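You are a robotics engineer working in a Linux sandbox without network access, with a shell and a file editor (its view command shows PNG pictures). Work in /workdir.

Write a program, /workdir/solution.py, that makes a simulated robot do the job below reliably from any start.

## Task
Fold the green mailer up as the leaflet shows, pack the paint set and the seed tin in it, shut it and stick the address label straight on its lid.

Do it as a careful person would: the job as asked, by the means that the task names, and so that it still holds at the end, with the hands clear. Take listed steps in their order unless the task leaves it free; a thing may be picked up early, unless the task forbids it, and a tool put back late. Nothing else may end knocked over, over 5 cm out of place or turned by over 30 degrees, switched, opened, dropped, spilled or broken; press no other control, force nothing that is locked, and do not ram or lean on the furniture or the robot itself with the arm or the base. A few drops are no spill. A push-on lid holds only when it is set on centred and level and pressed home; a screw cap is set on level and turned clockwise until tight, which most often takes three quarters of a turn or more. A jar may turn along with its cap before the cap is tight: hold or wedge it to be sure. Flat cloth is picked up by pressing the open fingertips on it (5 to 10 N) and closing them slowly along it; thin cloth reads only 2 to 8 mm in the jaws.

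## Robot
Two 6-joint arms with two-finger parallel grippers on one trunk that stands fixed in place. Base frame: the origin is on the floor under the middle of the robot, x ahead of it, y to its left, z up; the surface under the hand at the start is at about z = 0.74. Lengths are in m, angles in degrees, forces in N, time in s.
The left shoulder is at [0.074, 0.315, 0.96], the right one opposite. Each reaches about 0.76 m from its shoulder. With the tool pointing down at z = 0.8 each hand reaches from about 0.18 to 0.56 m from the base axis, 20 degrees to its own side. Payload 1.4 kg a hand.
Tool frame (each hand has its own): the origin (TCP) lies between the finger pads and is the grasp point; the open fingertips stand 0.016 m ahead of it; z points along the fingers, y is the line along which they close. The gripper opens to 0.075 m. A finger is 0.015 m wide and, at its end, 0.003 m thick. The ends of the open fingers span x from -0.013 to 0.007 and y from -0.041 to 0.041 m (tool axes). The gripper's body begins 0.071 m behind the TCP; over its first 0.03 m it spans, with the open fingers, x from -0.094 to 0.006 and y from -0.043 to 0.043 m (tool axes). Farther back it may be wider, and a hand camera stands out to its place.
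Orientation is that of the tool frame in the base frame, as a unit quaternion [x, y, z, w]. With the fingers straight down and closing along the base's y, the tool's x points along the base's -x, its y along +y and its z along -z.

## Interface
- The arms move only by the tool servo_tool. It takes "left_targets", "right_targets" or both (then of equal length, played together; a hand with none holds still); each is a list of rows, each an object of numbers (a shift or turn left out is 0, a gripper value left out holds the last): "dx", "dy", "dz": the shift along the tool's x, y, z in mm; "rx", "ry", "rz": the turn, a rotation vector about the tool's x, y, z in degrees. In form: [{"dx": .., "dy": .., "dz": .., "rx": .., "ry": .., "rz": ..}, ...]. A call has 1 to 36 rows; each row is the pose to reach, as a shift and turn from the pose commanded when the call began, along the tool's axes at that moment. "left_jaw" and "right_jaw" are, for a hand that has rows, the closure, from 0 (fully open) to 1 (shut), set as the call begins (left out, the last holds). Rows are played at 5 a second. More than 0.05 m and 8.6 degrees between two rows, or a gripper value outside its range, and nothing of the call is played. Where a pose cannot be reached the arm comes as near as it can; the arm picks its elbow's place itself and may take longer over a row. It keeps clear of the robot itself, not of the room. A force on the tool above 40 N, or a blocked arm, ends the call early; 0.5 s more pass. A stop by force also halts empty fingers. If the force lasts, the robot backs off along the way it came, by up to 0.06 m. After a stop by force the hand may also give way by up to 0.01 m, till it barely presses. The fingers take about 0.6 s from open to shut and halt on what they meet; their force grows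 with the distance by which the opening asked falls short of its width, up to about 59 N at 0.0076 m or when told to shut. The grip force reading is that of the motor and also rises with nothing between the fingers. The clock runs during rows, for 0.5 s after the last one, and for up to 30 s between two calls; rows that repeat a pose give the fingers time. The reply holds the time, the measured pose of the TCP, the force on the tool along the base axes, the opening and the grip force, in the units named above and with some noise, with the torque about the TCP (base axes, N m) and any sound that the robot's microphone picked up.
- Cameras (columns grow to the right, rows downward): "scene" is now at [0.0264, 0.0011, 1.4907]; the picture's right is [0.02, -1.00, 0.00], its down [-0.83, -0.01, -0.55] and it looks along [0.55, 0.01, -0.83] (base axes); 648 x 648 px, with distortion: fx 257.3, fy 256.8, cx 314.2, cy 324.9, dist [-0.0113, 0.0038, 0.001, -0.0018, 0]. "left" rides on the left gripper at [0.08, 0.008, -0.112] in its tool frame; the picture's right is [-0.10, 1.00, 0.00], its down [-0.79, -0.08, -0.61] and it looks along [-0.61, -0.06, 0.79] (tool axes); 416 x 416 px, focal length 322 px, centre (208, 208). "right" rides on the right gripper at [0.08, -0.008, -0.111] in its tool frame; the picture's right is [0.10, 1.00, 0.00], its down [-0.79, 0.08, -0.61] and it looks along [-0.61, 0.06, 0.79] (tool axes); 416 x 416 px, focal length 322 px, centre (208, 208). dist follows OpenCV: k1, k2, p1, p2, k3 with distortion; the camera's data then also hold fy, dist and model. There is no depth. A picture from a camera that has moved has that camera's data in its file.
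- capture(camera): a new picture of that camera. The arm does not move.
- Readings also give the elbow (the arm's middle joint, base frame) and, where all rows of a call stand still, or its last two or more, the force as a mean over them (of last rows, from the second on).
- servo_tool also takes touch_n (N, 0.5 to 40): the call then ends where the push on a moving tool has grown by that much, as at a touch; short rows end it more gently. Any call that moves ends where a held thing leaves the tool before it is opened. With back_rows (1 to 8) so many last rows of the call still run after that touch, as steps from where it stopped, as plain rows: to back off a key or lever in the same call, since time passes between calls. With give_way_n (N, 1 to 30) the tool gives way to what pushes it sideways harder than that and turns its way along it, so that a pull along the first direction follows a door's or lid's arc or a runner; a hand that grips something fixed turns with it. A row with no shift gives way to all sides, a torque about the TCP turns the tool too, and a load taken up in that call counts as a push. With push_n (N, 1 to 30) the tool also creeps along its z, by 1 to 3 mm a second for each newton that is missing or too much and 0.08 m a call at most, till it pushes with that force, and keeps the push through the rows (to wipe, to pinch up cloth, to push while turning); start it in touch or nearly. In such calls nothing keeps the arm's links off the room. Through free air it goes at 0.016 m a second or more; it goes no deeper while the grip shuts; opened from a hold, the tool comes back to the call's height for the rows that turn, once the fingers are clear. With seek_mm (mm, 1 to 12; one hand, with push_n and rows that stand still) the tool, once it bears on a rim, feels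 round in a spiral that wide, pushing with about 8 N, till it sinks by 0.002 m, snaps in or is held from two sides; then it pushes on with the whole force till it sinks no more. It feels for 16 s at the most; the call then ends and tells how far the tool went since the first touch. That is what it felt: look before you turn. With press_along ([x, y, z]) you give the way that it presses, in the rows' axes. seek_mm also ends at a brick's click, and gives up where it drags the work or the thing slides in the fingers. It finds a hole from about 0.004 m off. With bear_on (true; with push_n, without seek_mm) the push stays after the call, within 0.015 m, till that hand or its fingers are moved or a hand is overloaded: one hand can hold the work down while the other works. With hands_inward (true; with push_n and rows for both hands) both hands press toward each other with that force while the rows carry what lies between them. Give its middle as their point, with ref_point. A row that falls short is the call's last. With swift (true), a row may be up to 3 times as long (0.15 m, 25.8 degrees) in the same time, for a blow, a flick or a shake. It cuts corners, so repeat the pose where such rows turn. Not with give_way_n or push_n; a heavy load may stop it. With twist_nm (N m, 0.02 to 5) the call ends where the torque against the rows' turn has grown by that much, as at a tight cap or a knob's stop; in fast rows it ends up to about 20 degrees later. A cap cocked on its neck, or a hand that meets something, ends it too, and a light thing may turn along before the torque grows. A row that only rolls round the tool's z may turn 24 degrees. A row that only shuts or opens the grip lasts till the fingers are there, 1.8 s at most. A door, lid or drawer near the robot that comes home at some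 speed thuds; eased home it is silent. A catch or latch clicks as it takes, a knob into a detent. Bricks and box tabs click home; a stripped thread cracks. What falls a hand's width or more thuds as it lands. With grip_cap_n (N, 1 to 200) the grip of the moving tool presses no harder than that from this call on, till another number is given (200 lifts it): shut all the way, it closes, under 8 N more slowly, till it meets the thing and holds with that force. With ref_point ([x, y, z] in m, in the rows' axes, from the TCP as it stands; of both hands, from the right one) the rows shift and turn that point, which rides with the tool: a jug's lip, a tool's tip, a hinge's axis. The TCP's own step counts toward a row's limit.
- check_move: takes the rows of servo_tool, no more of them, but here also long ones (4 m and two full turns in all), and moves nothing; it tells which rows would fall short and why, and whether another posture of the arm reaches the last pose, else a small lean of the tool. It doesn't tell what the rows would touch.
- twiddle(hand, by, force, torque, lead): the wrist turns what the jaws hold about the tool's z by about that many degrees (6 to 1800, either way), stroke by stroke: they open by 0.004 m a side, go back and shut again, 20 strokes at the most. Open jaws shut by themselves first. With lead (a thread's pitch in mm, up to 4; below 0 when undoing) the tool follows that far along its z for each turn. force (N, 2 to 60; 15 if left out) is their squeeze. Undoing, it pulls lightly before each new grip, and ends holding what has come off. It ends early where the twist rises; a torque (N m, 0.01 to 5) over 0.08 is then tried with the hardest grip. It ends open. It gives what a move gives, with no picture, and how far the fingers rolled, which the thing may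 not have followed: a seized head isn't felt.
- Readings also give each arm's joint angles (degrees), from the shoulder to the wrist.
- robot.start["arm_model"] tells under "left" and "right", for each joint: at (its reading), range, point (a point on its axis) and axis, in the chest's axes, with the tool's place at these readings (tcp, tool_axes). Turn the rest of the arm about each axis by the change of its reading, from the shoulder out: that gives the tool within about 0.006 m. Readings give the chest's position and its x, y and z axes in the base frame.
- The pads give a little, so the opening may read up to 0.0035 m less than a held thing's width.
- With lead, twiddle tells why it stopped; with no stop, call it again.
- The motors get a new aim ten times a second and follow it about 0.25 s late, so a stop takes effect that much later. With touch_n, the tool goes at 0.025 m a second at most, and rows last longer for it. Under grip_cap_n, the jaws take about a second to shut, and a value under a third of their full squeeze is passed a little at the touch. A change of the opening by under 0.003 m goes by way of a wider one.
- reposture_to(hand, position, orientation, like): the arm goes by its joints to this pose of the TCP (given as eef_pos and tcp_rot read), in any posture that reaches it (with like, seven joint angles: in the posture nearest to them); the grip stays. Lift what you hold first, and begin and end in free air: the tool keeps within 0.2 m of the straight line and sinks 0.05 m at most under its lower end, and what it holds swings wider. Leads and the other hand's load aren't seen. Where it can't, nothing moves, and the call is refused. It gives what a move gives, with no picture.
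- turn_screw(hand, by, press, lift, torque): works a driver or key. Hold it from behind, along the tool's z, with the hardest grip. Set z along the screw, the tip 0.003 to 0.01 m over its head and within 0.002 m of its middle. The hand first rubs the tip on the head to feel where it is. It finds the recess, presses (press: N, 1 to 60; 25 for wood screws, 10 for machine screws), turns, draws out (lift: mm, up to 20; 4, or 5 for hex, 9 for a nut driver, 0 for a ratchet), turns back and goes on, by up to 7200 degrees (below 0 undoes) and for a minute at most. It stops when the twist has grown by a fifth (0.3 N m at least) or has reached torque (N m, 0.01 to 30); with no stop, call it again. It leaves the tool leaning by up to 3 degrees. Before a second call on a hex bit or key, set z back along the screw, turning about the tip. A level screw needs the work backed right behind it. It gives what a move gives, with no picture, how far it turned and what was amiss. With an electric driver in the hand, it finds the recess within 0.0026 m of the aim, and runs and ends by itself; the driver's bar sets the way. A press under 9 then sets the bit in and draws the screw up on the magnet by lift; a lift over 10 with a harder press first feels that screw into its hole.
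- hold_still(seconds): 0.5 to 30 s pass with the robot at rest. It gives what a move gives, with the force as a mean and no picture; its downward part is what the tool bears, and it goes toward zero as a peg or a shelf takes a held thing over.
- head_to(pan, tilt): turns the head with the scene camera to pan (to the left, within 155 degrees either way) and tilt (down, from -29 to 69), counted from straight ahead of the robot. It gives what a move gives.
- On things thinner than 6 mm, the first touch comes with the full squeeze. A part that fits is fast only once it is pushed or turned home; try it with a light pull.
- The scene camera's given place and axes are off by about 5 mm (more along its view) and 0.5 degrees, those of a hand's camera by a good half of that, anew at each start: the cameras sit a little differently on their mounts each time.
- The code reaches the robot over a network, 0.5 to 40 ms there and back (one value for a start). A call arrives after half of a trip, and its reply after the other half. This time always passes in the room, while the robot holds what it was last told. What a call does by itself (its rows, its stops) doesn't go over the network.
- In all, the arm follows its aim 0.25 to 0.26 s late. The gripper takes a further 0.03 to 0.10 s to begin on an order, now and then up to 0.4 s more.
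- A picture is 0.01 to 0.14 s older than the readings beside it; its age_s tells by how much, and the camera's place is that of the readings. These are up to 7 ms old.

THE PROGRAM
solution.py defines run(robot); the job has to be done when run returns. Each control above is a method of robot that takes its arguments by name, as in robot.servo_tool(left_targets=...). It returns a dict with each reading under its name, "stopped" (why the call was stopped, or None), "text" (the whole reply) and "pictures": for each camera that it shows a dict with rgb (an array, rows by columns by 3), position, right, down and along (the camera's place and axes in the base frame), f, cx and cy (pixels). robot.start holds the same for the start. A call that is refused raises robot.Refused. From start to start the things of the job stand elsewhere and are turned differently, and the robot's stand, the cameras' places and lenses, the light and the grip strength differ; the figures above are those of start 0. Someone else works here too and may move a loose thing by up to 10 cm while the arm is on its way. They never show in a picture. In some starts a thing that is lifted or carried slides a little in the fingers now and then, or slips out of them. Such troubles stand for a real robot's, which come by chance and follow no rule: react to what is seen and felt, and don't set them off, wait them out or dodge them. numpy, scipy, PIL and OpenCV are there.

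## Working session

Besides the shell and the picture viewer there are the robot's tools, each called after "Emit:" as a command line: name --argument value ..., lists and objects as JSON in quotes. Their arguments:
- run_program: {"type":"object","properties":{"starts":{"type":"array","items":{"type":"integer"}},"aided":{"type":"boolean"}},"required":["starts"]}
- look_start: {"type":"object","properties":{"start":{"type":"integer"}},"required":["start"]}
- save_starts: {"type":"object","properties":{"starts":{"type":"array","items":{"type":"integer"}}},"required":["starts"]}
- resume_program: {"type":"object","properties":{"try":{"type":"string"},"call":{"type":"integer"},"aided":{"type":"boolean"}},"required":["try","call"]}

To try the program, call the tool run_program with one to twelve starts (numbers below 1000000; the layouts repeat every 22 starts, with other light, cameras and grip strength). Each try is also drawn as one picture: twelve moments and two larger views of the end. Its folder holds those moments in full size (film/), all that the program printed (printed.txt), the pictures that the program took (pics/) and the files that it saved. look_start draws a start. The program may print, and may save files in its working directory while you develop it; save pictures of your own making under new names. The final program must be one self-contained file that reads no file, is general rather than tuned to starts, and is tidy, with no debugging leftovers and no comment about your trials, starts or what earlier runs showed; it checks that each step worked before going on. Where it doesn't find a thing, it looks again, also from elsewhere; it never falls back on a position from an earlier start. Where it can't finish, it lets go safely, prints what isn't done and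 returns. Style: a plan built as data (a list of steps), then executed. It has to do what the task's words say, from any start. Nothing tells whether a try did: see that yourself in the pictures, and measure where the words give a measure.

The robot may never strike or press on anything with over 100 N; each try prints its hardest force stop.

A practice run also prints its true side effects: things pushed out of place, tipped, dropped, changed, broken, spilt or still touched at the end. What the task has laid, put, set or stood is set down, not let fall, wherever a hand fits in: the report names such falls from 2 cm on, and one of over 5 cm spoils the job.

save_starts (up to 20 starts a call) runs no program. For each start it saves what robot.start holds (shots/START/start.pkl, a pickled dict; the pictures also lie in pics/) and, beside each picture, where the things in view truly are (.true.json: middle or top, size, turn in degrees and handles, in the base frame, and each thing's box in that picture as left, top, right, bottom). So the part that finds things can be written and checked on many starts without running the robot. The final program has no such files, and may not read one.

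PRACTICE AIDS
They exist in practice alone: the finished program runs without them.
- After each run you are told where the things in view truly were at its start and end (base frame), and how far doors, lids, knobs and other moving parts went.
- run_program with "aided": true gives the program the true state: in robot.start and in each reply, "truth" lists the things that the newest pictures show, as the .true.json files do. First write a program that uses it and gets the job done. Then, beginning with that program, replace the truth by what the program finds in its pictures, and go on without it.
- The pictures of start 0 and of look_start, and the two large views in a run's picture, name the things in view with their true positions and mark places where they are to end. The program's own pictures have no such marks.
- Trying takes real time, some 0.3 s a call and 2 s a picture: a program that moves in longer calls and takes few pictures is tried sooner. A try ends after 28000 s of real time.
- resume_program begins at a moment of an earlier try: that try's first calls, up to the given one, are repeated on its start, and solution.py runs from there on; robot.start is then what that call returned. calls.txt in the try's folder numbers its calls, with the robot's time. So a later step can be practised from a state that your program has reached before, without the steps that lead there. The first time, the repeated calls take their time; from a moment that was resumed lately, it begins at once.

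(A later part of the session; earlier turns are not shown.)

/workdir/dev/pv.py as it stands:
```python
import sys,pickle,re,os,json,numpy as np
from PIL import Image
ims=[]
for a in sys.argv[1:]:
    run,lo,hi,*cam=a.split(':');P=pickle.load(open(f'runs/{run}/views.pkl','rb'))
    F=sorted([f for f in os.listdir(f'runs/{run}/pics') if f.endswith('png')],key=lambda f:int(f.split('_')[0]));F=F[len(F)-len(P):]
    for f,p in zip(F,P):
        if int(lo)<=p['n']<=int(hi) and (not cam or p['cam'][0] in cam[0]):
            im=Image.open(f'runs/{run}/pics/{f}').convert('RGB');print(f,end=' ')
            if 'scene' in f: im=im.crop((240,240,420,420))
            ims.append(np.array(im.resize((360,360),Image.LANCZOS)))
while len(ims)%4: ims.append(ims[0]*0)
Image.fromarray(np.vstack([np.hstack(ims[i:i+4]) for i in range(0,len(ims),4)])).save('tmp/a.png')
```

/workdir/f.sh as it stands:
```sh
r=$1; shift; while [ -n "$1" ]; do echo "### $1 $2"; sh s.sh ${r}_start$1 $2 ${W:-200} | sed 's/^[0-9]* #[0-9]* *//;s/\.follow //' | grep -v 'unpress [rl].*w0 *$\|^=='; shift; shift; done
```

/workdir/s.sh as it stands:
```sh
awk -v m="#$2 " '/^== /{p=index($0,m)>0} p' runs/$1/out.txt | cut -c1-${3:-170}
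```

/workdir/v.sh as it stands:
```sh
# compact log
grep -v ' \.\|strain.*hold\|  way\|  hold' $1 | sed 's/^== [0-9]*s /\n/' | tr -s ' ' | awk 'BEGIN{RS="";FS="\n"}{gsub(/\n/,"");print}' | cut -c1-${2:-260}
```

```bash
cd /workdir; sed -n '1,200p' src/h_pack.py; sed -n '/locate left paint/,$p' runs/093_start33/out.txt | head -24 | cut -c1-150
```

```text
# -------------------------------------------------------------------------------------- packing

BERTH = {PAINTS: -42, TIN: 36}           # along the mailer's x


def in_box(cell, point):
    return np.all(np.abs(apply(inverse(cell.mailer.pose), point)[:2]) < (0.085, 0.055))


def look_for(cell, hand, target, find):
    """Looks at the target with the hand's camera, from one side after another, till `find` gives something."""
    for distance, heading, elevation in ((0.27, 180, 70), (0.36, 180, 60), (0.36, 110, 55), (0.36, -110, 55)):
        with suppress(Trouble):
            cell.travel(hand, plan_look(cell, hand, target, distance, heading, elevation), OPEN)
            if found := find(cell.look(hand)):
                return found
    return None


def find_gift(cell, name, near, view):
    """The thing, lying near a point on the floor of the box, the board or the table; or None."""
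    def top(point):
        on_board = cell.blocks[BOARD].distance(np.r_[point[:2], TABLE + MM]) <= 0
        return np.r_[point[:2], TABLE + SIZES[name][2] + (CARD * MM if in_box(cell, point) else SIZES[BOARD][2] * on_board)]

    thing = find_thing(view, name, top(near), 0.15)
    return thing and find_thing(view, name, top(thing.top), 0.03)


def locate(cell, hand, name):
    """Looks for the thing where it should be, then on the board, in the box and on the way between them."""
    yield 0
    board, box = cell.blocks[BOARD].top, cell.mailer.pose[:3, 3]
    for near in (cell.last_seen.pop(name, cell.blocks.get(name, cell.blocks[BOARD]).top), (board + box) / 2, box, board):
        if thing := look_for(cell, hand, near, partial(find_gift, cell, name, near)):
            cell.blocks[name] = thing
            cell.found.add(name)
            if in_box(cell, thing.top):
                cell.packed[name] = Block(inverse(cell.mailer.pose) @ cell.blocks.pop(name).pose, thing.size)
            return
    look_round(cell, bool)
    raise Trouble(f'the {name} is not in sight')


def confirm(cell, hand, name):
    """A last look, from the hand that is about to take the thing, in case someone has moved it."""
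    cell.found.discard(name)
    view, known = cell.look(hand), cell.blocks[name]
    thing = find_thing(view, name, known.top, 0.02)
    if not thing or np.linalg.norm(thing.top - known.top) > 7 * MM:
        raise Trouble(f'the {name} has been moved')


def grasp(middle, tilt, lean=0):
    """The tool's pose with its pads on both sides of a thing, leaning back along the thing's x."""
    return middle @ shift(0, 0, 2.5 * MM) @ turn('x', lean) @ DOWN @ turn('y', -tilt) @ shift(MM, 0, -9 * MM)


def plan_picking(cell, hand, name, pose, tilts=(35, 45, 55)):
    """The way to take hold of the thing at this pose, and its strain."""
    picks = [[Way(above(grasp(pose @ turn('z', yaw), tilt, lean), abs(lean) / 3), opening=OPEN)] for lean in (0, 5, -5, 10, -10)
             for yaw in ((0, 180) if name == PAINTS else range(0, 360, 15)) for tilt in tilts]
    (pick,), cost = best_ways(cell, hand, picks, [cell.mailer], skip=(name, BOARD))
    return pick, cost


def plan_packing(cell, hand, name):
    """The ways to take hold of the thing and to set it down in the box, and the worst strain."""
    mailer, (_, width, height), plans = cell.mailer, SIZES[name] / MM, []
    for tilt in range(25, 56, 5):
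        drops = [[Way(above(grasp(mailer.at(BERTH[name], y, CARD + height / 2) @ turn('z', 90 + yaw), tilt), z), opening=width + 10)
                  for z in (85, 40, 0)] for yaw in (0, -10, 10) for y in ((3, 5) if name == PAINTS else (4, 12, 20))]
        pick, pick_cost = plan_picking(cell, hand, name, cell.blocks[name].pose, [tilt])
        drop, drop_cost = best_ways(cell, hand, drops, [mailer] * 3, skip=(name,))
        plans.append((pick, drop, max(pick_cost, drop_cost)))
    return min(plans, key=lambda plan: plan[2] + 2 * abs(plan[0].pose[2, 1]))


def within_reach(cell, hand, name):
    return name in cell.packed or name in cell.found and plan_picking(cell, hand, name, cell.blocks[name].pose)[1] < 1.5


def draw_nearer(cell, hand, name):
    """Hooks the fingertips behind the thing and draws it to where the hand can take it. The paint
    set is drawn by one end, so that it swings round."""
    block, (length, width, _) = cell.blocks[name], SIZES[name]
    x, y, _ = block.top - cell.arms[hand].foot[:3, 3]
    askew = wrap(np.degrees(np.arctan2(y, x)) - 90 - yaw_of(block.pose))
    facing, share = block.pose @ turn('z', 180 * round(askew / 180) if name == PAINTS else askew), np.linspace(0, 1, 5)
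    if name == PAINTS:
        courses = [(facing @ shift(-end, 0, 0) @ turn('z', -np.sign(end) * swing * share) @ shift(end, 0, 0), end)
                   for end in (length / 3, -length / 3) for swing in (30, 50, 70)]
    else:
        courses = [(facing @ turn('z', veer) @ shift(np.outer(share, (0, -0.05, 0))), 0) for veer in (0, 25, -25)]
    attitudes, plans = ATTITUDES[ATTITUDES[:, 2, 2] < -0.45], []
    for poses, end in courses:
        tips = [apply(pose, (end, width / 2 + gap * MM, 0)) for pose, gap in zip(poses, (22, 12, 8, 5, 3))]
        options = [list(map(Way, stroke)) for stroke in shift(tips) @ attitudes[:, None] @ shift(-TIP)]
        ways, cost = best_ways(cell, hand, options, [cell.mailer] * len(tips), skip=(name, BOARD))
        swept = apply(poses, np.outer((-0.35, 0, 0.35), (length, 0, 0)))
        room = min(thing.distance(swept).min() for key, thing in [*cell.blocks.items(), (None, cell.mailer)] if key not in (name, BOARD))
        off_board = cell.blocks[BOARD].distance(np.r_[poses[-1, :2, 3], TABLE + 4 * MM]) > -3 * MM
        goal = Block(poses[-1], block.size)
        plans.append((cost + min(plan_picking(cell, hand, name, goal.pose)[1], 2) + min(lack(room, 0.01, 0.03), 1) + off_board, cost, ways, goal))
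    _, worst, ways, goal = min(plans, key=lambda plan: plan[0])
    yield worst
    cell.travel(hand, above(ways[0].pose, 45), 0)
    cell.found.discard(name)
    cell.move({hand: ways + [above(ways[-1].pose, 35)]}, speed=0.03)
    cell.blocks[name] = goal
    perform(locate(cell, hand, name))


def pack(cell, hand, name):
    block, other = cell.blocks[name], OTHER[hand]
    pick, (over, _, drop), worst = plan_packing(cell, hand, name)
    yield worst
    cell.travel(other, plan_look(cell, other, apply(over.pose, TIP), 0.33, -SIDE[other] * 100, 50), OPEN)
    cell.travel(hand, above(pick.pose, 60), OPEN)
    confirm(cell, hand, name)
    cell.move({hand: [pick] * 2})
    cell.set_jaws(hand, 0, 8, grip_cap_n=25)
    length, width, _ = block.size / MM
    if abs(cell.grip(hand) - width + 1) > 6:
        cell.set_jaws(hand, OPEN)
        raise Trouble(f'the fingers have missed the {name}')
    held = inverse(pick.pose) @ cell.blocks.pop(name).pose
    cell.taken_from[hand] = pick
    cell.arms[hand].load = [(*apply(held, (x * MM, 0, 0)) / MM, width / 2 + 3) for x in np.linspace(-0.6, 0.6, 5) * (length - width)]
    try:
        cell.move({hand: [above(pick.pose, 30)]})
        cell.travel(hand, over.pose)
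        if cell.grip(hand) < width - 12:
            raise Trouble(f'the {name} has slipped out of the fingers')
        expected = Block(cell.pose(hand) @ held, block.size).top
        seen = find_thing(cell.look(other), name, expected, 0.03)
        along = unit(drop.pose[:3, 2] * (1, 1, 0))
        down = shift(along * ((expected - seen.top) @ along if seen else 0)) @ drop.pose
        for height in (85, 50, 8):
            cell.move({hand: [above(down, height)] * 2})
            if cell.pose(hand)[2, 3] > cell.aimed(hand)[2, 3] + 9 * MM:
                raise Trouble(f'the {name} does not go down into the box')
        cell.move({hand: [Way(down, -1.5 * UP)] * 2}, speed=0.02)
    finally:
        cell.last_seen[name] = Block(cell.pose(hand) @ held, block.size).top
    cell.release(hand, drop.opening)
    cell.move({hand: [down, above(down, 20) @ shift(0, 0, -5 * MM), above(drop.pose, 85)]})
    perform(locate(cell, hand, name))
== 1516s #1055 locate left paint set 
== 1523s #1058 draw_nearer left paint set 
1543 #1066  .draw_nearer l[-433,231,52] e[2,0,-1] F[-0.2,-0.2,0.1] w0 
== 1555s #1071 pack left paint set 
  strain 0.6 
While trying to pack the paint set: the left hand cannot reach
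  at Trouble perform pack travel
1558 #1075  .let_go l[-492,180,133] e[-2,0,1] F[0.2,0.3,-0.3] w75 
1559 #1077  .let_go r[99,-6,215] e[0,0,0] F[-0.1,0.0,-0.0] w74 
  seen |
  FAILED
== 1567s #1084 pack left paint set RETRY
  strain 0.6 
While trying to pack the paint set: the left hand cannot reach
  at Trouble perform pack travel
1572 #1088  .let_go l[-197,-62,215] e[0,-3,0] F[0.2,0.8,-0.2] w75 
1573 #1090  .let_go r[98,-4,217] e[-1,0,0] F[0.7,-0.2,0.1] w74 
  seen |
  FAILED
== 1577s #1097 pack left paint set RETRY
  strain 0.6 -> slide 430 -10 -90 
1587 #1101  .tow l[-91,7,44] e[-1,-2,-1] F[0.0,-0.1,0.2] w36 
1588 #1103  .tow l[-94,-1,36] e[-4,-10,-9] F[-0.0,0.0,0.2] w9 
1590 #1105  .tow l[-105,14,38] e[-5,-7,-8] F[-0.1,0.7,0.0] w9 
```

```bash
cd /workdir; sed -n '118,231p' src/a_base.py; grep -h "fall short" runs/0[89]*/out.txt | cut -c1-260 | sort | uniq -c
```

```text
    `error` holds what the motors' readings miss: 6 joint offsets, the shift (mm) and tilt of the
    arm's foot, the shift (mm) and turn of the hand's camera, and 4 joints' sag per N m."""

    AXES = (2, 1, 1, 1, 0, 2)
    LOW = np.array([-140, -80, 22, -85, -85, -114])
    HIGH = np.array([140, 112, 170, 85, 85, 114])
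    STIFFNESS = np.radians([80, 80, 80, 10, 10, 10])        # N m a degree, of the motors
    GIVE = np.array([0.15, 0.06, 0.07, 0.5, 0.6, 0.5])      # degrees an N m, beyond the motors
    FRICTION = np.array([0.13, 0.38, 0.22, 0.15, 0.12, 0.15])   # degrees by which a joint lags
    SPREAD = np.array([2.5] * 6 + [10, 10, 5, 0.7, 0.7] + [2.5] * 3 + [0.5] * 3 + [0.1, 0.1, 0.3, 0.3])
    # Balls (x, y, z, radius in mm, tool frame) that fill one shut finger and the gripper's body.
    FINGER = np.array([(0, 1.5, 12, 3), (-3, 2, 3, 5), (-8, 2.5, -9, 7), (-14, 4, -24, 10),
                       (-8, 6, -46, 8), (-30, 6, -42, 11), (-52, 6, -52, 10)])
    BODY = np.array([(x, y, -82, 14) for x in (-6, -82) for y in (-32, -11, 11, 32)] +
                    [(-44, -18, -85, 27), (-44, 18, -85, 27), (-44, 0, -125, 34), (15, 0, -121, 9),
                     (40, 0, -121, 9), (62, 0, -121, 10), (87, 0, -121, 23), (-44, 0, -170, 38),
                     (-88, 0, -112, 20), (-78, 0, -60, 17)])

    def __init__(self, hand):
        self.foot = shift(0.06, -0.3 * SIDE[hand], 0.96)
        self.error = np.zeros(len(self.SPREAD))
        self.load = []                   # balls that fill what the hand carries

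    def links(self, q):
        q = np.moveaxis(np.asarray(q, float), -1, 0)
        frames = [self.foot @ turn('z', q[0])]
        frames.append(frames[-1] @ shift(0.02, 0, 0) @ turn('y', q[1]))
        frames.append(frames[-1] @ shift(0, 0, 0.264) @ turn('y', q[2]))
        frames.append(frames[-1] @ shift(-0.06, 0, 0.245) @ turn('y', q[3]))
        frames.append(frames[-1] @ shift(0, 0, 0.074) @ turn('x', q[4]))
        frames.append(frames[-1] @ turn('z', q[5]))
        frames.append(frames[-1] @ shift(0.044, 0, 0.1663))
        return frames

    def read_pose(self, q):
        return self.links(q)[-1]

    def read_joints(self, pose):
        """Joint angles at which the motors read this pose; NaN where it is too far away."""
        wrist = apply(pose, (-0.044, 0, -0.1663)) - self.foot[:3, 3]
        swing = np.degrees(np.arctan2(wrist[..., 1], wrist[..., 0]))
        m = turn('z', -swing) @ pose
        pitch = np.arctan2(m[..., 0, 2], m[..., 2, 2]) % (2 * np.pi)
        out = np.hypot(wrist[..., 0], wrist[..., 1]) - 0.02 - 0.074 * np.sin(pitch)
        up = wrist[..., 2] - 0.074 * np.cos(pitch)
        upper, fore = 0.264, np.hypot(0.06, 0.245)
        with np.errstate(invalid='ignore'):
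            bend = np.arccos((out ** 2 + up ** 2 - upper ** 2 - fore ** 2) / (2 * upper * fore))
        shoulder = np.arctan2(out, up) - np.arctan2(fore * np.sin(bend), upper + fore * np.cos(bend))
        elbow = bend + np.arctan2(0.06, 0.245)
        rest = (shoulder, elbow, pitch - shoulder - elbow, -np.arcsin(np.clip(m[..., 1, 2], -1, 1)),
                np.arctan2(m[..., 1, 0], m[..., 1, 1]))
        return np.stack([swing] + [np.degrees(a) for a in rest], -1)

    @staticmethod
    def levers(frames, point):
        """Torque on each joint for a unit force at the point: (..., 6, 3)."""
        return np.stack([np.cross(f[..., :3, axis], point - f[..., :3, 3])
                         for f, axis in zip(frames, Arm.AXES)], -2)

    def joint_error(self, q, error):
        frames = self.links(q)
        weight = -self.levers(frames, apply(frames[5], (0, 0, 0.04)))[..., 2] * [0, 22, 18, 11, 9, 0]
        return error[:6] + weight * (self.GIVE + np.r_[0, error[17:21], 0])

    def foot_error(self, error):
        return self.foot @ rigid(error[6:9] * MM, [*error[9:11], 0]) @ inverse(self.foot)

    def pose(self, q, error=None):
        """Where the tool truly is when the motors read q."""
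        error = self.error if error is None else error
        return self.foot_error(error) @ self.read_pose(q + self.joint_error(q, error))

    def joints(self, pose):
        q = self.read_joints(inverse(self.foot_error(self.error)) @ pose)
        return q - self.joint_error(q, self.error)

    def slack(self, q):
        """Degrees to the nearest end of a joint's range."""
        return np.nan_to_num(np.minimum(q - self.LOW, self.HIGH - q).min(-1), nan=-90)

    def lead(self, q, force):
        """How far the command must lie beyond q for the fingertips to push with this force."""
        frames = self.links(q)
        torque = (self.levers(frames, apply(frames[-1], (0, 0, 0.012))) * np.asarray(force)[..., None, :]).sum(-1)
        return torque * (1 / self.STIFFNESS + self.GIVE)

    def push(self, q, command):
        """The force with which the fingertips push, from how far the joints trail their command."""
        frames = self.links(q)
        weight = 1 / np.array([0.4, 0.6, 0.6, 0.07, 0.07, 0.07])
        levers = self.levers(frames, apply(frames[-1], (0, 0, 0.012)))
        return np.linalg.lstsq(levers * weight[:, None], (command - q) * self.STIFFNESS * weight, rcond=None)[0]

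    def haste(self, q, step):
        """The force that the motors would read if their aim jumped by this step."""
        frames = self.links(q)
        axes = [frame[:3, axis] for frame, axis in zip(frames, self.AXES)]
        return np.linalg.norm(np.linalg.solve(np.c_[self.levers(frames, frames[-1][:3, 3]), axes],
                                              step * self.STIFFNESS)[:3])

    def balls(self, q, opening):
        """Centres and radii of balls that fill the arm: fingers in pairs from their tips, then the rest."""
        frames = self.links(q + self.joint_error(q, self.error))
        finger = self.FINGER + [0, opening / 2, 0, 0]
        hand = np.vstack([np.stack([finger, finger * [1, -1, 1, 1]], 1).reshape(-1, 4), self.BODY, *self.load]) * MM
        wrist = np.array([(-0.072, 0, 0.075, 0.042), (-0.05, 0, 0.03, 0.036), (0, 0, 0, 0.048)])
        fore = np.array([(-0.06, 0, z, 0.038) for z in (0.2, 0.15, 0.1, 0.05)] + [(0, 0, 0, 0.055)])
        parts = ((frames[6], hand), (frames[3], wrist), (frames[2], fore))
        foot = self.foot_error(self.error)
        return (np.concatenate([apply(foot @ f, b[:, :3]) for f, b in parts], -2),
                np.concatenate([b[:, 3] for _, b in parts]))

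      1 While trying to press the label down: left hand would fall short: row 9, 10 (row 9: the arm would meet the other arm; short by 0.009 m and 3.0 degrees; no clear posture reaches the last pose from here; it does with the tool turned by [-10.0, 11.0, -2.0] degree
      1 While trying to prise a lid wing up: right hand would fall short: row 3, 4, 5 (row 3: the arm would meet the other arm; short by 0.008 m and 0.0 degrees; no clear posture reaches the last pose from here; it does with the tool turned by [14.0, -4.0, 2.0] degree
      1 While trying to roll the left side in: left hand would fall short: row 8, 9, 10, 11, 12 (row 8: the arm would meet the robot's body; short by 0.004 m and 1.0 degrees; no clear posture reaches the last pose from here; it does with the tool turned by [-13.0, 1.0
      1 While trying to stick the label on the lid: right hand would fall short: row 15, 16 (row 15: the arm would meet the other arm; short by 0.004 m and 0.0 degrees; no clear posture reaches the last pose from here; it does with the tool turned by [10.0, 9.0, 6.0] 
      1 While trying to stick the label on the lid: right hand would fall short: row 15, 16, 17, 18 (row 15: the arm would meet the other arm; short by 0.006 m and 0.0 degrees; no clear posture reaches the last pose from here; it does with the tool turned by [12.0, 7.
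```

```bash
cd /workdir; sh v.sh runs/093_start27/out.txt 2000 | sed -n '/#1084/,$p' | cut -c1-260 | grep -v press_lid; W=140 sh f.sh 093 27 1995;  python3 dev/pv.py 093_start27:2010:2020 093_start22:1440:1467:l
```

```text
#1084 prise_side right RETRY strain 1.4 -> slide 380 40 -100 (5s) tow [-126, -21] [191, -1] 2x -> 396 38 -97 tow [-126, -21] [191, -1] 2x -> 385 40 -100 seen x=385 y=40 yaw=-100 Ri=-3 | stop 1765.7 stopped in row 4 (right hand): the force on the tool passed it
#1173 raise_side left  strain 2.6 -> slide 380 40 -85 (14s) tow [-126, -21] [126, 19] 6x -> 385 41 -88 seen yaw=-88 | seen y=35 F=84 B=82 Lo=50 Lt=32 Li=73 Lw=13 Ri=27 | Lt-5
#1287 roll_side left  strain 0.8  sound 1981.0 heard: click, click seen y=28 B=90 Lfe=87 Lbe=96 Lo=90 Lt=80 Li=187 | Li+8
#1354 seat_side left  seen Lbe=90 Lt=90 Li=180 |
#1369 raise_side right  strain 3.8 -> slide 400 50 -100 (13s) tow [-90, 11] 2x -> 398 43 -95 tow [-90, 11] 1x -> 402 47 -100 seen x=402 y=48 yaw=-100 Rbe=88 | seen y=56 Ro=50 Rt=32 Ri=78 | Rt-16
#1494 roll_side right  strain 1.6  sound 2216.0 heard: click, click seen y=70 Ro=91 Rt=80 Ri=175 |
#1565 seat_side right  seen Rt=90 Ri=180 |
#1580 locate left seed tin 
#1583 pack left seed tin  strain 0.6  seen |
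#1619 locate left paint set 
#1622 pack left paint set  strain 0.6  seen x=399 y=75 |
#1658 fold_wing left  strain 0.9  seen lid=-1 Lw=91 |
#1705 fold_wing right  strain 0.7  seen Rw=92 |
#1756 fold_flap left  strain 99.0 -> slide 430 -10 -90  tow [-97, 0] [97, 0] 6x -> 430 -10 -90 seen x=432 y=-11 yaw=-90 F=90 tuck=0 | seen B=85 lid=4 tuck=44 |
#1831 lower_lid left  strain 0.4  seen F=83 lid=51 tuck=47 |
#1868 curl_flap left  strain 0.5  seen lid=46 tuck=67 |
#1915 tuck_flap left  strain 1.1  seen lid=76 tuck=103 | tuck+8 doubt108
### 27 1995
l[-12,-39,87] e[-2,-4,-6] F[0.0,-0.6,-0.4] w0 
l[-12,-39,82] e[-2,-2,-1] F[0.2,0.0,-0.9] w0 
l[-12,-40,79] e[-2,-1,5] F[0.5,0.7,-3.7] w0 
l[-12,-40,78] e[-2,-1,13] F[0.5,1.8,-9.3] w0 
.wait l[-12,-40,78] e[-2,-1,13] F[0.5,1.5,-9.4] w0 r[184,-36,239] e[1,0,3] F[-1.1,1.1,-0.4] w0 lid=86 tuck=90
  seen F=90 B=90 lid=83 tuck=90 | F+5
  seen | F+5
  FAILED
2059_scene.png 2060_left.png 2061_right.png 1486_left.png 1511_left.png 
```

View /workdir/tmp/a.png

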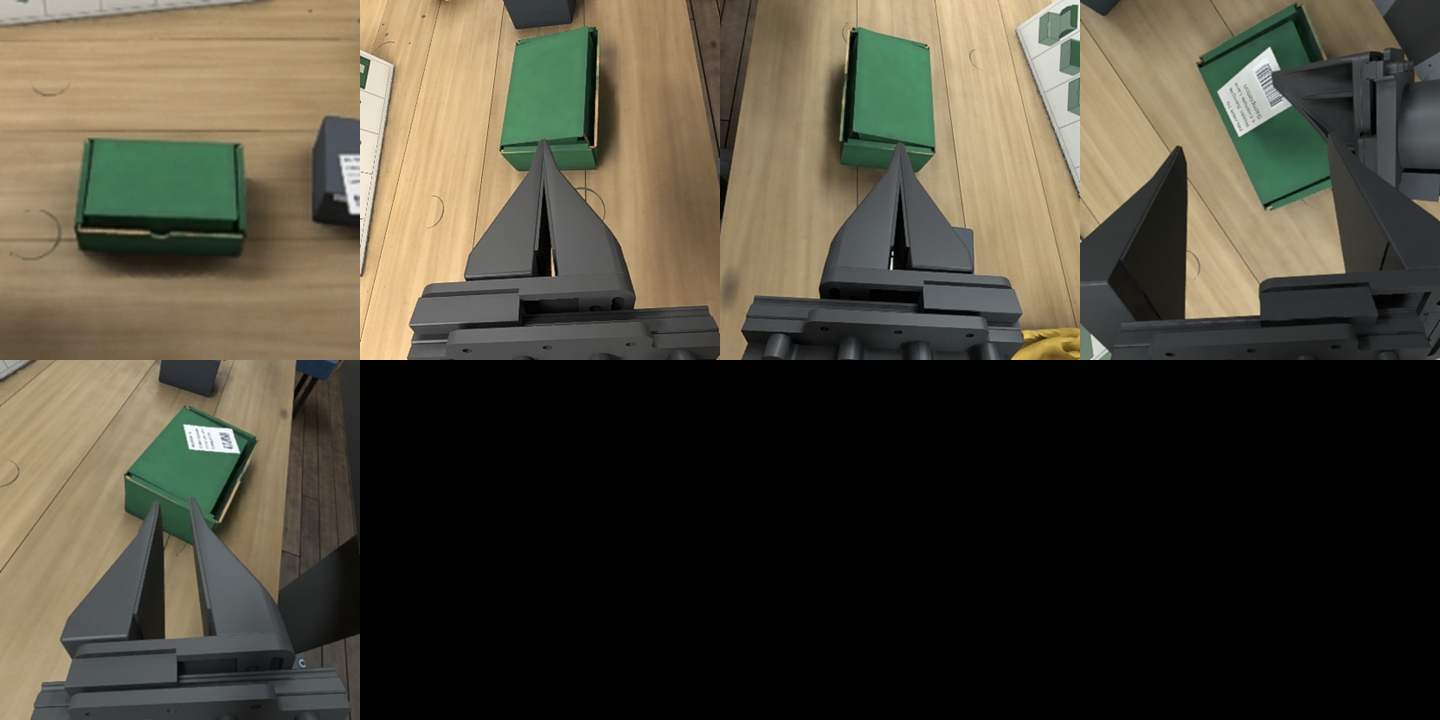

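```bash
cd /workdir && wc -l src/*.py && cat src/h_pack.py src/j_label.py
```

```text
   318 src/a_base.py
   257 src/b_sight.py
   114 src/c_things.py
   267 src/d_cell.py
    62 src/e_survey.py
   209 src/f_touch.py
   255 src/g_fold.py
   160 src/g_slide.py
   150 src/h_pack.py
   139 src/i_shut.py
   123 src/j_label.py
   198 src/k_plan.py
  2252 total


# -------------------------------------------------------------------------------------- packing

BERTH = {PAINTS: -42, TIN: 36}           # along the mailer's x


def in_box(cell, point):
    return np.all(np.abs(apply(inverse(cell.mailer.pose), point)[:2]) < (0.085, 0.055))


def look_for(cell, hand, target, find):
    """Looks at the target with the hand's camera, from one side after another, till `find` gives something."""
    for distance, heading, elevation in ((0.27, 180, 70), (0.36, 180, 60), (0.36, 110, 55), (0.36, -110, 55)):
        with suppress(Trouble):
            cell.travel(hand, plan_look(cell, hand, target, distance, heading, elevation), OPEN)
            if found := find(cell.look(hand)):
                return found
    return None


def find_gift(cell, name, near, view):
    """The thing, lying near a point on the floor of the box, the board or the table; or None."""
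    def top(point):
        on_board = cell.blocks[BOARD].distance(np.r_[point[:2], TABLE + MM]) <= 0
        return np.r_[point[:2], TABLE + SIZES[name][2] + (CARD * MM if in_box(cell, point) else SIZES[BOARD][2] * on_board)]

    thing = find_thing(view, name, top(near), 0.15)
    return thing and find_thing(view, name, top(thing.top), 0.03)


def locate(cell, hand, name):
    """Looks for the thing where it should be, then on the board, in the box and on the way between them."""
    yield 0
    board, box = cell.blocks[BOARD].top, cell.mailer.pose[:3, 3]
    for near in (cell.last_seen.pop(name, cell.blocks.get(name, cell.blocks[BOARD]).top), (board + box) / 2, box, board):
        if thing := look_for(cell, hand, near, partial(find_gift, cell, name, near)):
            cell.blocks[name] = thing
            cell.found.add(name)
            if in_box(cell, thing.top):
                cell.packed[name] = Block(inverse(cell.mailer.pose) @ cell.blocks.pop(name).pose, thing.size)
            return
    look_round(cell, bool)
    raise Trouble(f'the {name} is not in sight')


def confirm(cell, hand, name):
    """A last look, from the hand that is about to take the thing, in case someone has moved it."""
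    cell.found.discard(name)
    view, known = cell.look(hand), cell.blocks[name]
    thing = find_thing(view, name, known.top, 0.02)
    if not thing or np.linalg.norm(thing.top - known.top) > 7 * MM:
        raise Trouble(f'the {name} has been moved')


def grasp(middle, tilt, lean=0):
    """The tool's pose with its pads on both sides of a thing, leaning back along the thing's x."""
    return middle @ shift(0, 0, 2.5 * MM) @ turn('x', lean) @ DOWN @ turn('y', -tilt) @ shift(MM, 0, -9 * MM)


def plan_picking(cell, hand, name, pose, tilts=(35, 45, 55)):
    """The way to take hold of the thing at this pose, and its strain."""
    picks = [[Way(above(grasp(pose @ turn('z', yaw), tilt, lean), abs(lean) / 3), opening=OPEN)] for lean in (0, 5, -5, 10, -10)
             for yaw in ((0, 180) if name == PAINTS else range(0, 360, 15)) for tilt in tilts]
    (pick,), cost = best_ways(cell, hand, picks, [cell.mailer], skip=(name, BOARD))
    return pick, cost


def plan_packing(cell, hand, name):
    """The ways to take hold of the thing and to set it down in the box, and the worst strain."""
    mailer, (_, width, height), plans = cell.mailer, SIZES[name] / MM, []
    for tilt in range(25, 56, 5):
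        drops = [[Way(above(grasp(mailer.at(BERTH[name], y, CARD + height / 2) @ turn('z', 90 + yaw), tilt), z), opening=width + 10)
                  for z in (85, 40, 0)] for yaw in (0, -10, 10) for y in ((3, 5) if name == PAINTS else (4, 12, 20))]
        pick, pick_cost = plan_picking(cell, hand, name, cell.blocks[name].pose, [tilt])
        drop, drop_cost = best_ways(cell, hand, drops, [mailer] * 3, skip=(name,))
        plans.append((pick, drop, max(pick_cost, drop_cost)))
    return min(plans, key=lambda plan: plan[2] + 2 * abs(plan[0].pose[2, 1]))


def within_reach(cell, hand, name):
    return name in cell.packed or name in cell.found and plan_picking(cell, hand, name, cell.blocks[name].pose)[1] < 1.5


def draw_nearer(cell, hand, name):
    """Hooks the fingertips behind the thing and draws it to where the hand can take it. The paint
    set is drawn by one end, so that it swings round."""
    block, (length, width, _) = cell.blocks[name], SIZES[name]
    x, y, _ = block.top - cell.arms[hand].foot[:3, 3]
    askew = wrap(np.degrees(np.arctan2(y, x)) - 90 - yaw_of(block.pose))
    facing, share = block.pose @ turn('z', 180 * round(askew / 180) if name == PAINTS else askew), np.linspace(0, 1, 5)
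    if name == PAINTS:
        courses = [(facing @ shift(-end, 0, 0) @ turn('z', -np.sign(end) * swing * share) @ shift(end, 0, 0), end)
                   for end in (length / 3, -length / 3) for swing in (30, 50, 70)]
    else:
        courses = [(facing @ turn('z', veer) @ shift(np.outer(share, (0, -0.05, 0))), 0) for veer in (0, 25, -25)]
    attitudes, plans = ATTITUDES[ATTITUDES[:, 2, 2] < -0.45], []
    for poses, end in courses:
        tips = [apply(pose, (end, width / 2 + gap * MM, 0)) for pose, gap in zip(poses, (22, 12, 8, 5, 3))]
        options = [list(map(Way, stroke)) for stroke in shift(tips) @ attitudes[:, None] @ shift(-TIP)]
        ways, cost = best_ways(cell, hand, options, [cell.mailer] * len(tips), skip=(name, BOARD))
        swept = apply(poses, np.outer((-0.35, 0, 0.35), (length, 0, 0)))
        room = min(thing.distance(swept).min() for key, thing in [*cell.blocks.items(), (None, cell.mailer)] if key not in (name, BOARD))
        off_board = cell.blocks[BOARD].distance(np.r_[poses[-1, :2, 3], TABLE + 4 * MM]) > -3 * MM
        goal = Block(poses[-1], block.size)
        plans.append((cost + min(plan_picking(cell, hand, name, goal.pose)[1], 2) + min(lack(room, 0.01, 0.03), 1) + off_board, cost, ways, goal))
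    _, worst, ways, goal = min(plans, key=lambda plan: plan[0])
    yield worst
    cell.travel(hand, above(ways[0].pose, 45), 0)
    cell.found.discard(name)
    cell.move({hand: ways + [above(ways[-1].pose, 35)]}, speed=0.03)
    cell.blocks[name] = goal
    perform(locate(cell, hand, name))


def pack(cell, hand, name):
    block, other = cell.blocks[name], OTHER[hand]
    pick, (over, _, drop), worst = plan_packing(cell, hand, name)
    yield worst
    cell.travel(other, plan_look(cell, other, apply(over.pose, TIP), 0.33, -SIDE[other] * 100, 50), OPEN)
    cell.travel(hand, above(pick.pose, 60), OPEN)
    confirm(cell, hand, name)
    cell.move({hand: [pick] * 2})
    cell.set_jaws(hand, 0, 8, grip_cap_n=25)
    length, width, _ = block.size / MM
    if abs(cell.grip(hand) - width + 1) > 6:
        cell.set_jaws(hand, OPEN)
        raise Trouble(f'the fingers have missed the {name}')
    held = inverse(pick.pose) @ cell.blocks.pop(name).pose
    cell.taken_from[hand] = pick
    cell.arms[hand].load = [(*apply(held, (x * MM, 0, 0)) / MM, width / 2 + 3) for x in np.linspace(-0.6, 0.6, 5) * (length - width)]
    try:
        cell.move({hand: [above(pick.pose, 30)]})
        cell.travel(hand, over.pose)
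        if cell.grip(hand) < width - 12:
            raise Trouble(f'the {name} has slipped out of the fingers')
        expected = Block(cell.pose(hand) @ held, block.size).top
        seen = find_thing(cell.look(other), name, expected, 0.03)
        along = unit(drop.pose[:3, 2] * (1, 1, 0))
        down = shift(along * ((expected - seen.top) @ along if seen else 0)) @ drop.pose
        for height in (85, 50, 8):
            cell.move({hand: [above(down, height)] * 2})
            if cell.pose(hand)[2, 3] > cell.aimed(hand)[2, 3] + 9 * MM:
                raise Trouble(f'the {name} does not go down into the box')
        cell.move({hand: [Way(down, -1.5 * UP)] * 2}, speed=0.02)
    finally:
        cell.last_seen[name] = Block(cell.pose(hand) @ held, block.size).top
    cell.release(hand, drop.opening)
    cell.move({hand: [down, above(down, 20) @ shift(0, 0, -5 * MM), above(drop.pose, 85)]})
    perform(locate(cell, hand, name))


# ------------------------------------------------------------------------------------ labelling

LABEL_PLACE = np.array([20, 2, 64])      # of its middle, on the shut box
DROOP = 5                                # degrees by which it hangs from the fingers


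def pinch(label, pitch, slant, roll):
    """The tool's pose with the label's near end between the fingertips, which slope down by `pitch`."""
    return (label @ shift(0, -32 * MM, 0) @ turn('x', -pitch) @ turn('z', slant)
            @ turn('x', -90) @ turn('z', roll) @ shift(0, 0, -8 * MM))


def laid(mailer, slope, back=0, height=0):
    """For `pinch`: the label with its far edge at its place on the lid and its near end up by `slope`."""
    return (mailer.at(*LABEL_PLACE + (0, 36 - back, height)) @ turn('x', -slope) @ shift(0, -70 * MM, 0)
            @ turn('x', slope) @ shift(0, 32 * MM, 0))


def plan_labelling(cell, hand):
    """The ways to the label's jutting end, the (pitch, slant, roll) with which it is laid, and the worst strain."""
    label, mailer, plans = cell.blocks[LABEL].pose, cell.mailer, []
    for grip in [(slant, roll) for slant in range(-50, 51, 10) for roll in (0, 180)]:
        picks = [[Way(pinch(label @ shift(0, y * MM, z * MM), pitch, *grip), opening=36) for y, z in ((-35, 18), (0, 7), (6, 70))]
                 for pitch in (25, 20, 30, 15, 35)]
        pick, pick_cost = best_ways(cell, hand, picks, [mailer] * 3, skip=(LABEL, FEEDER))
        for pitch in (30, 35, 40):
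            lay = [Way(pinch(laid(mailer, *stage), pitch, *grip), opening=10) for stage in ((pitch + 5, 0, 30), (10,), (10, 35))]
            cost = max(pick_cost, best_ways(cell, hand, [lay], [mailer] * 3)[1])
            plans.append((pick, (pitch, *grip), cost + (grip[0] / 80) ** 2 + (pitch - 30) / 50))
    return min(plans, key=lambda plan: plan[2])


def locate_label(cell, hand):
    yield 0
    near = cell.blocks[LABEL].top
    things = look_for(cell, hand, near, lambda view: find_label(view, near, 0.12))
    if not things:
        look_round(cell, bool)
        raise Trouble('the label is not on its feeder')
    cell.blocks.update(things)
    cell.found.add(LABEL)


def slip_of_label(cell, hand, held):
    """How the label has moved in the fingers (tool frame), as the other hand sees it; None if it does not."""
    plane = cell.pose(hand) @ held

    def find(view):
        view.pose = inverse(plane) @ view.pose
        return find_thing(view, LABEL, (0, 0, 0), 0.03)

    if seen := look_for(cell, OTHER[hand], plane[:3, 3], find):
        return held @ shift(seen.top) @ turn('z', wrap(yaw_of(seen.pose), 180)) @ inverse(held)
    return None


def stick_label(cell, hand):
    """Peels the label off and lays it down from its far edge on. The other hand holds it there
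    while the fingers leave its glue."""
    (near, astride, peeled), (pitch, *grip), worst = plan_labelling(cell, hand)
    mailer, other = cell.mailer, OTHER[hand]
    over, *down, away = [pinch(laid(mailer, *stage), pitch, *grip)
                         for stage in ((pitch + 5, 0, 30), (pitch + 5,), (25,), (16,), (10,), (10, 35))]
    clear = above(away, 8) @ shift(0, 0, -0.02)
    hold, cost = plan_hold(cell, other, [LABEL_PLACE + (0, 24, 0)], -3 * UP, [mailer],
                           [Way(pose, opening=10) for pose in (down[-1], away, clear)])
    yield max(worst, cost)
    cell.travel(hand, near.pose, near.opening)
    confirm(cell, hand, LABEL)
    on_feeder = cell.blocks.pop(LABEL)
    try:
        cell.move({hand: [astride] * 2}, speed=0.03)
        cell.set_jaws(hand, 0, 8, grip_cap_n=60)
        cell.taken_from[hand] = astride
        cell.move({hand: [peeled]}, speed=0.02)
        held = inverse(pinch(np.eye(4), -DROOP, *grip))
        cell.arms[hand].load = [(*point / MM, 14) for point in apply(held, rectangle(0.04, 0.04) + (0, 0.012, 0))]
        cell.travel(hand, over)
        slip = slip_of_label(cell, hand, held)
        if slip is None:
            raise Trouble('the label is not in the fingers')
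    except Trouble:
        cell.blocks[LABEL] = on_feeder
        raise
    over, *down, away, clear = np.array([over, *down, away, clear]) @ inverse(slip)
    cell.taken_from[hand] = Way(down[-1], opening=10)
    cell.arms[hand].load = []
    cell.move({hand: [over, *down]}, speed=0.02)
    press(cell, other, hold)
    cell.release(hand, 10)
    cell.move({hand: [away, clear]}, speed=0.02)
    unpress(cell, other)


def label_on_lid(cell, hand):
    """The label's pose in the mailer's frame."""
    place = cell.mailer.at(*LABEL_PLACE)[:3, 3]
    label = look_for(cell, hand, place, lambda view: find_thing(view, LABEL, place, 0.08))
    if not label:
        raise Trouble('the label is not on the lid')
    return inverse(cell.mailer.pose) @ label.pose


def plan_dabs(cell, label):
    """The hand that best dabs the label (given in the mailer's frame) down all over, its ways and its strain."""
    spots = apply(label, [(x * MM, y * MM, 0) for x, onward in ((0, 1), (16, -1), (-16, 1)) for y in np.linspace(31, -31, 6) * onward])
    attitudes = ATTITUDES[np.argsort(ATTITUDES[:, 2, 2])[:1200]]
    options = [[Way(pose, -5 * UP) for pose in poses]
               for poses in zip(*[reach_for(Touch(cell.mailer, None, spot / MM), attitudes)[0] for spot in spots])]
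    return min(((hand, *best_ways(cell, hand, options, [cell.mailer] * len(spots))) for hand in HANDS), key=lambda plan: plan[2])


def press_label(cell):
    hand, _, worst = plan_dabs(cell, shift(LABEL_PLACE * MM))
    yield worst
    hand, dabs, _ = plan_dabs(cell, label_on_lid(cell, hand))
    cell.travel(hand, above(dabs[0].pose, 20), 0)
    cell.move({hand: [way for dab in dabs for way in (*[above(dab.pose, 8)] * 2, dab, dab, above(dab.pose, 8))]})
    unpress(cell, hand)
    if abs(wrap(yaw_of(label_on_lid(cell, hand)), 180)) > 8:
        raise Trouble('the label is askew')
```

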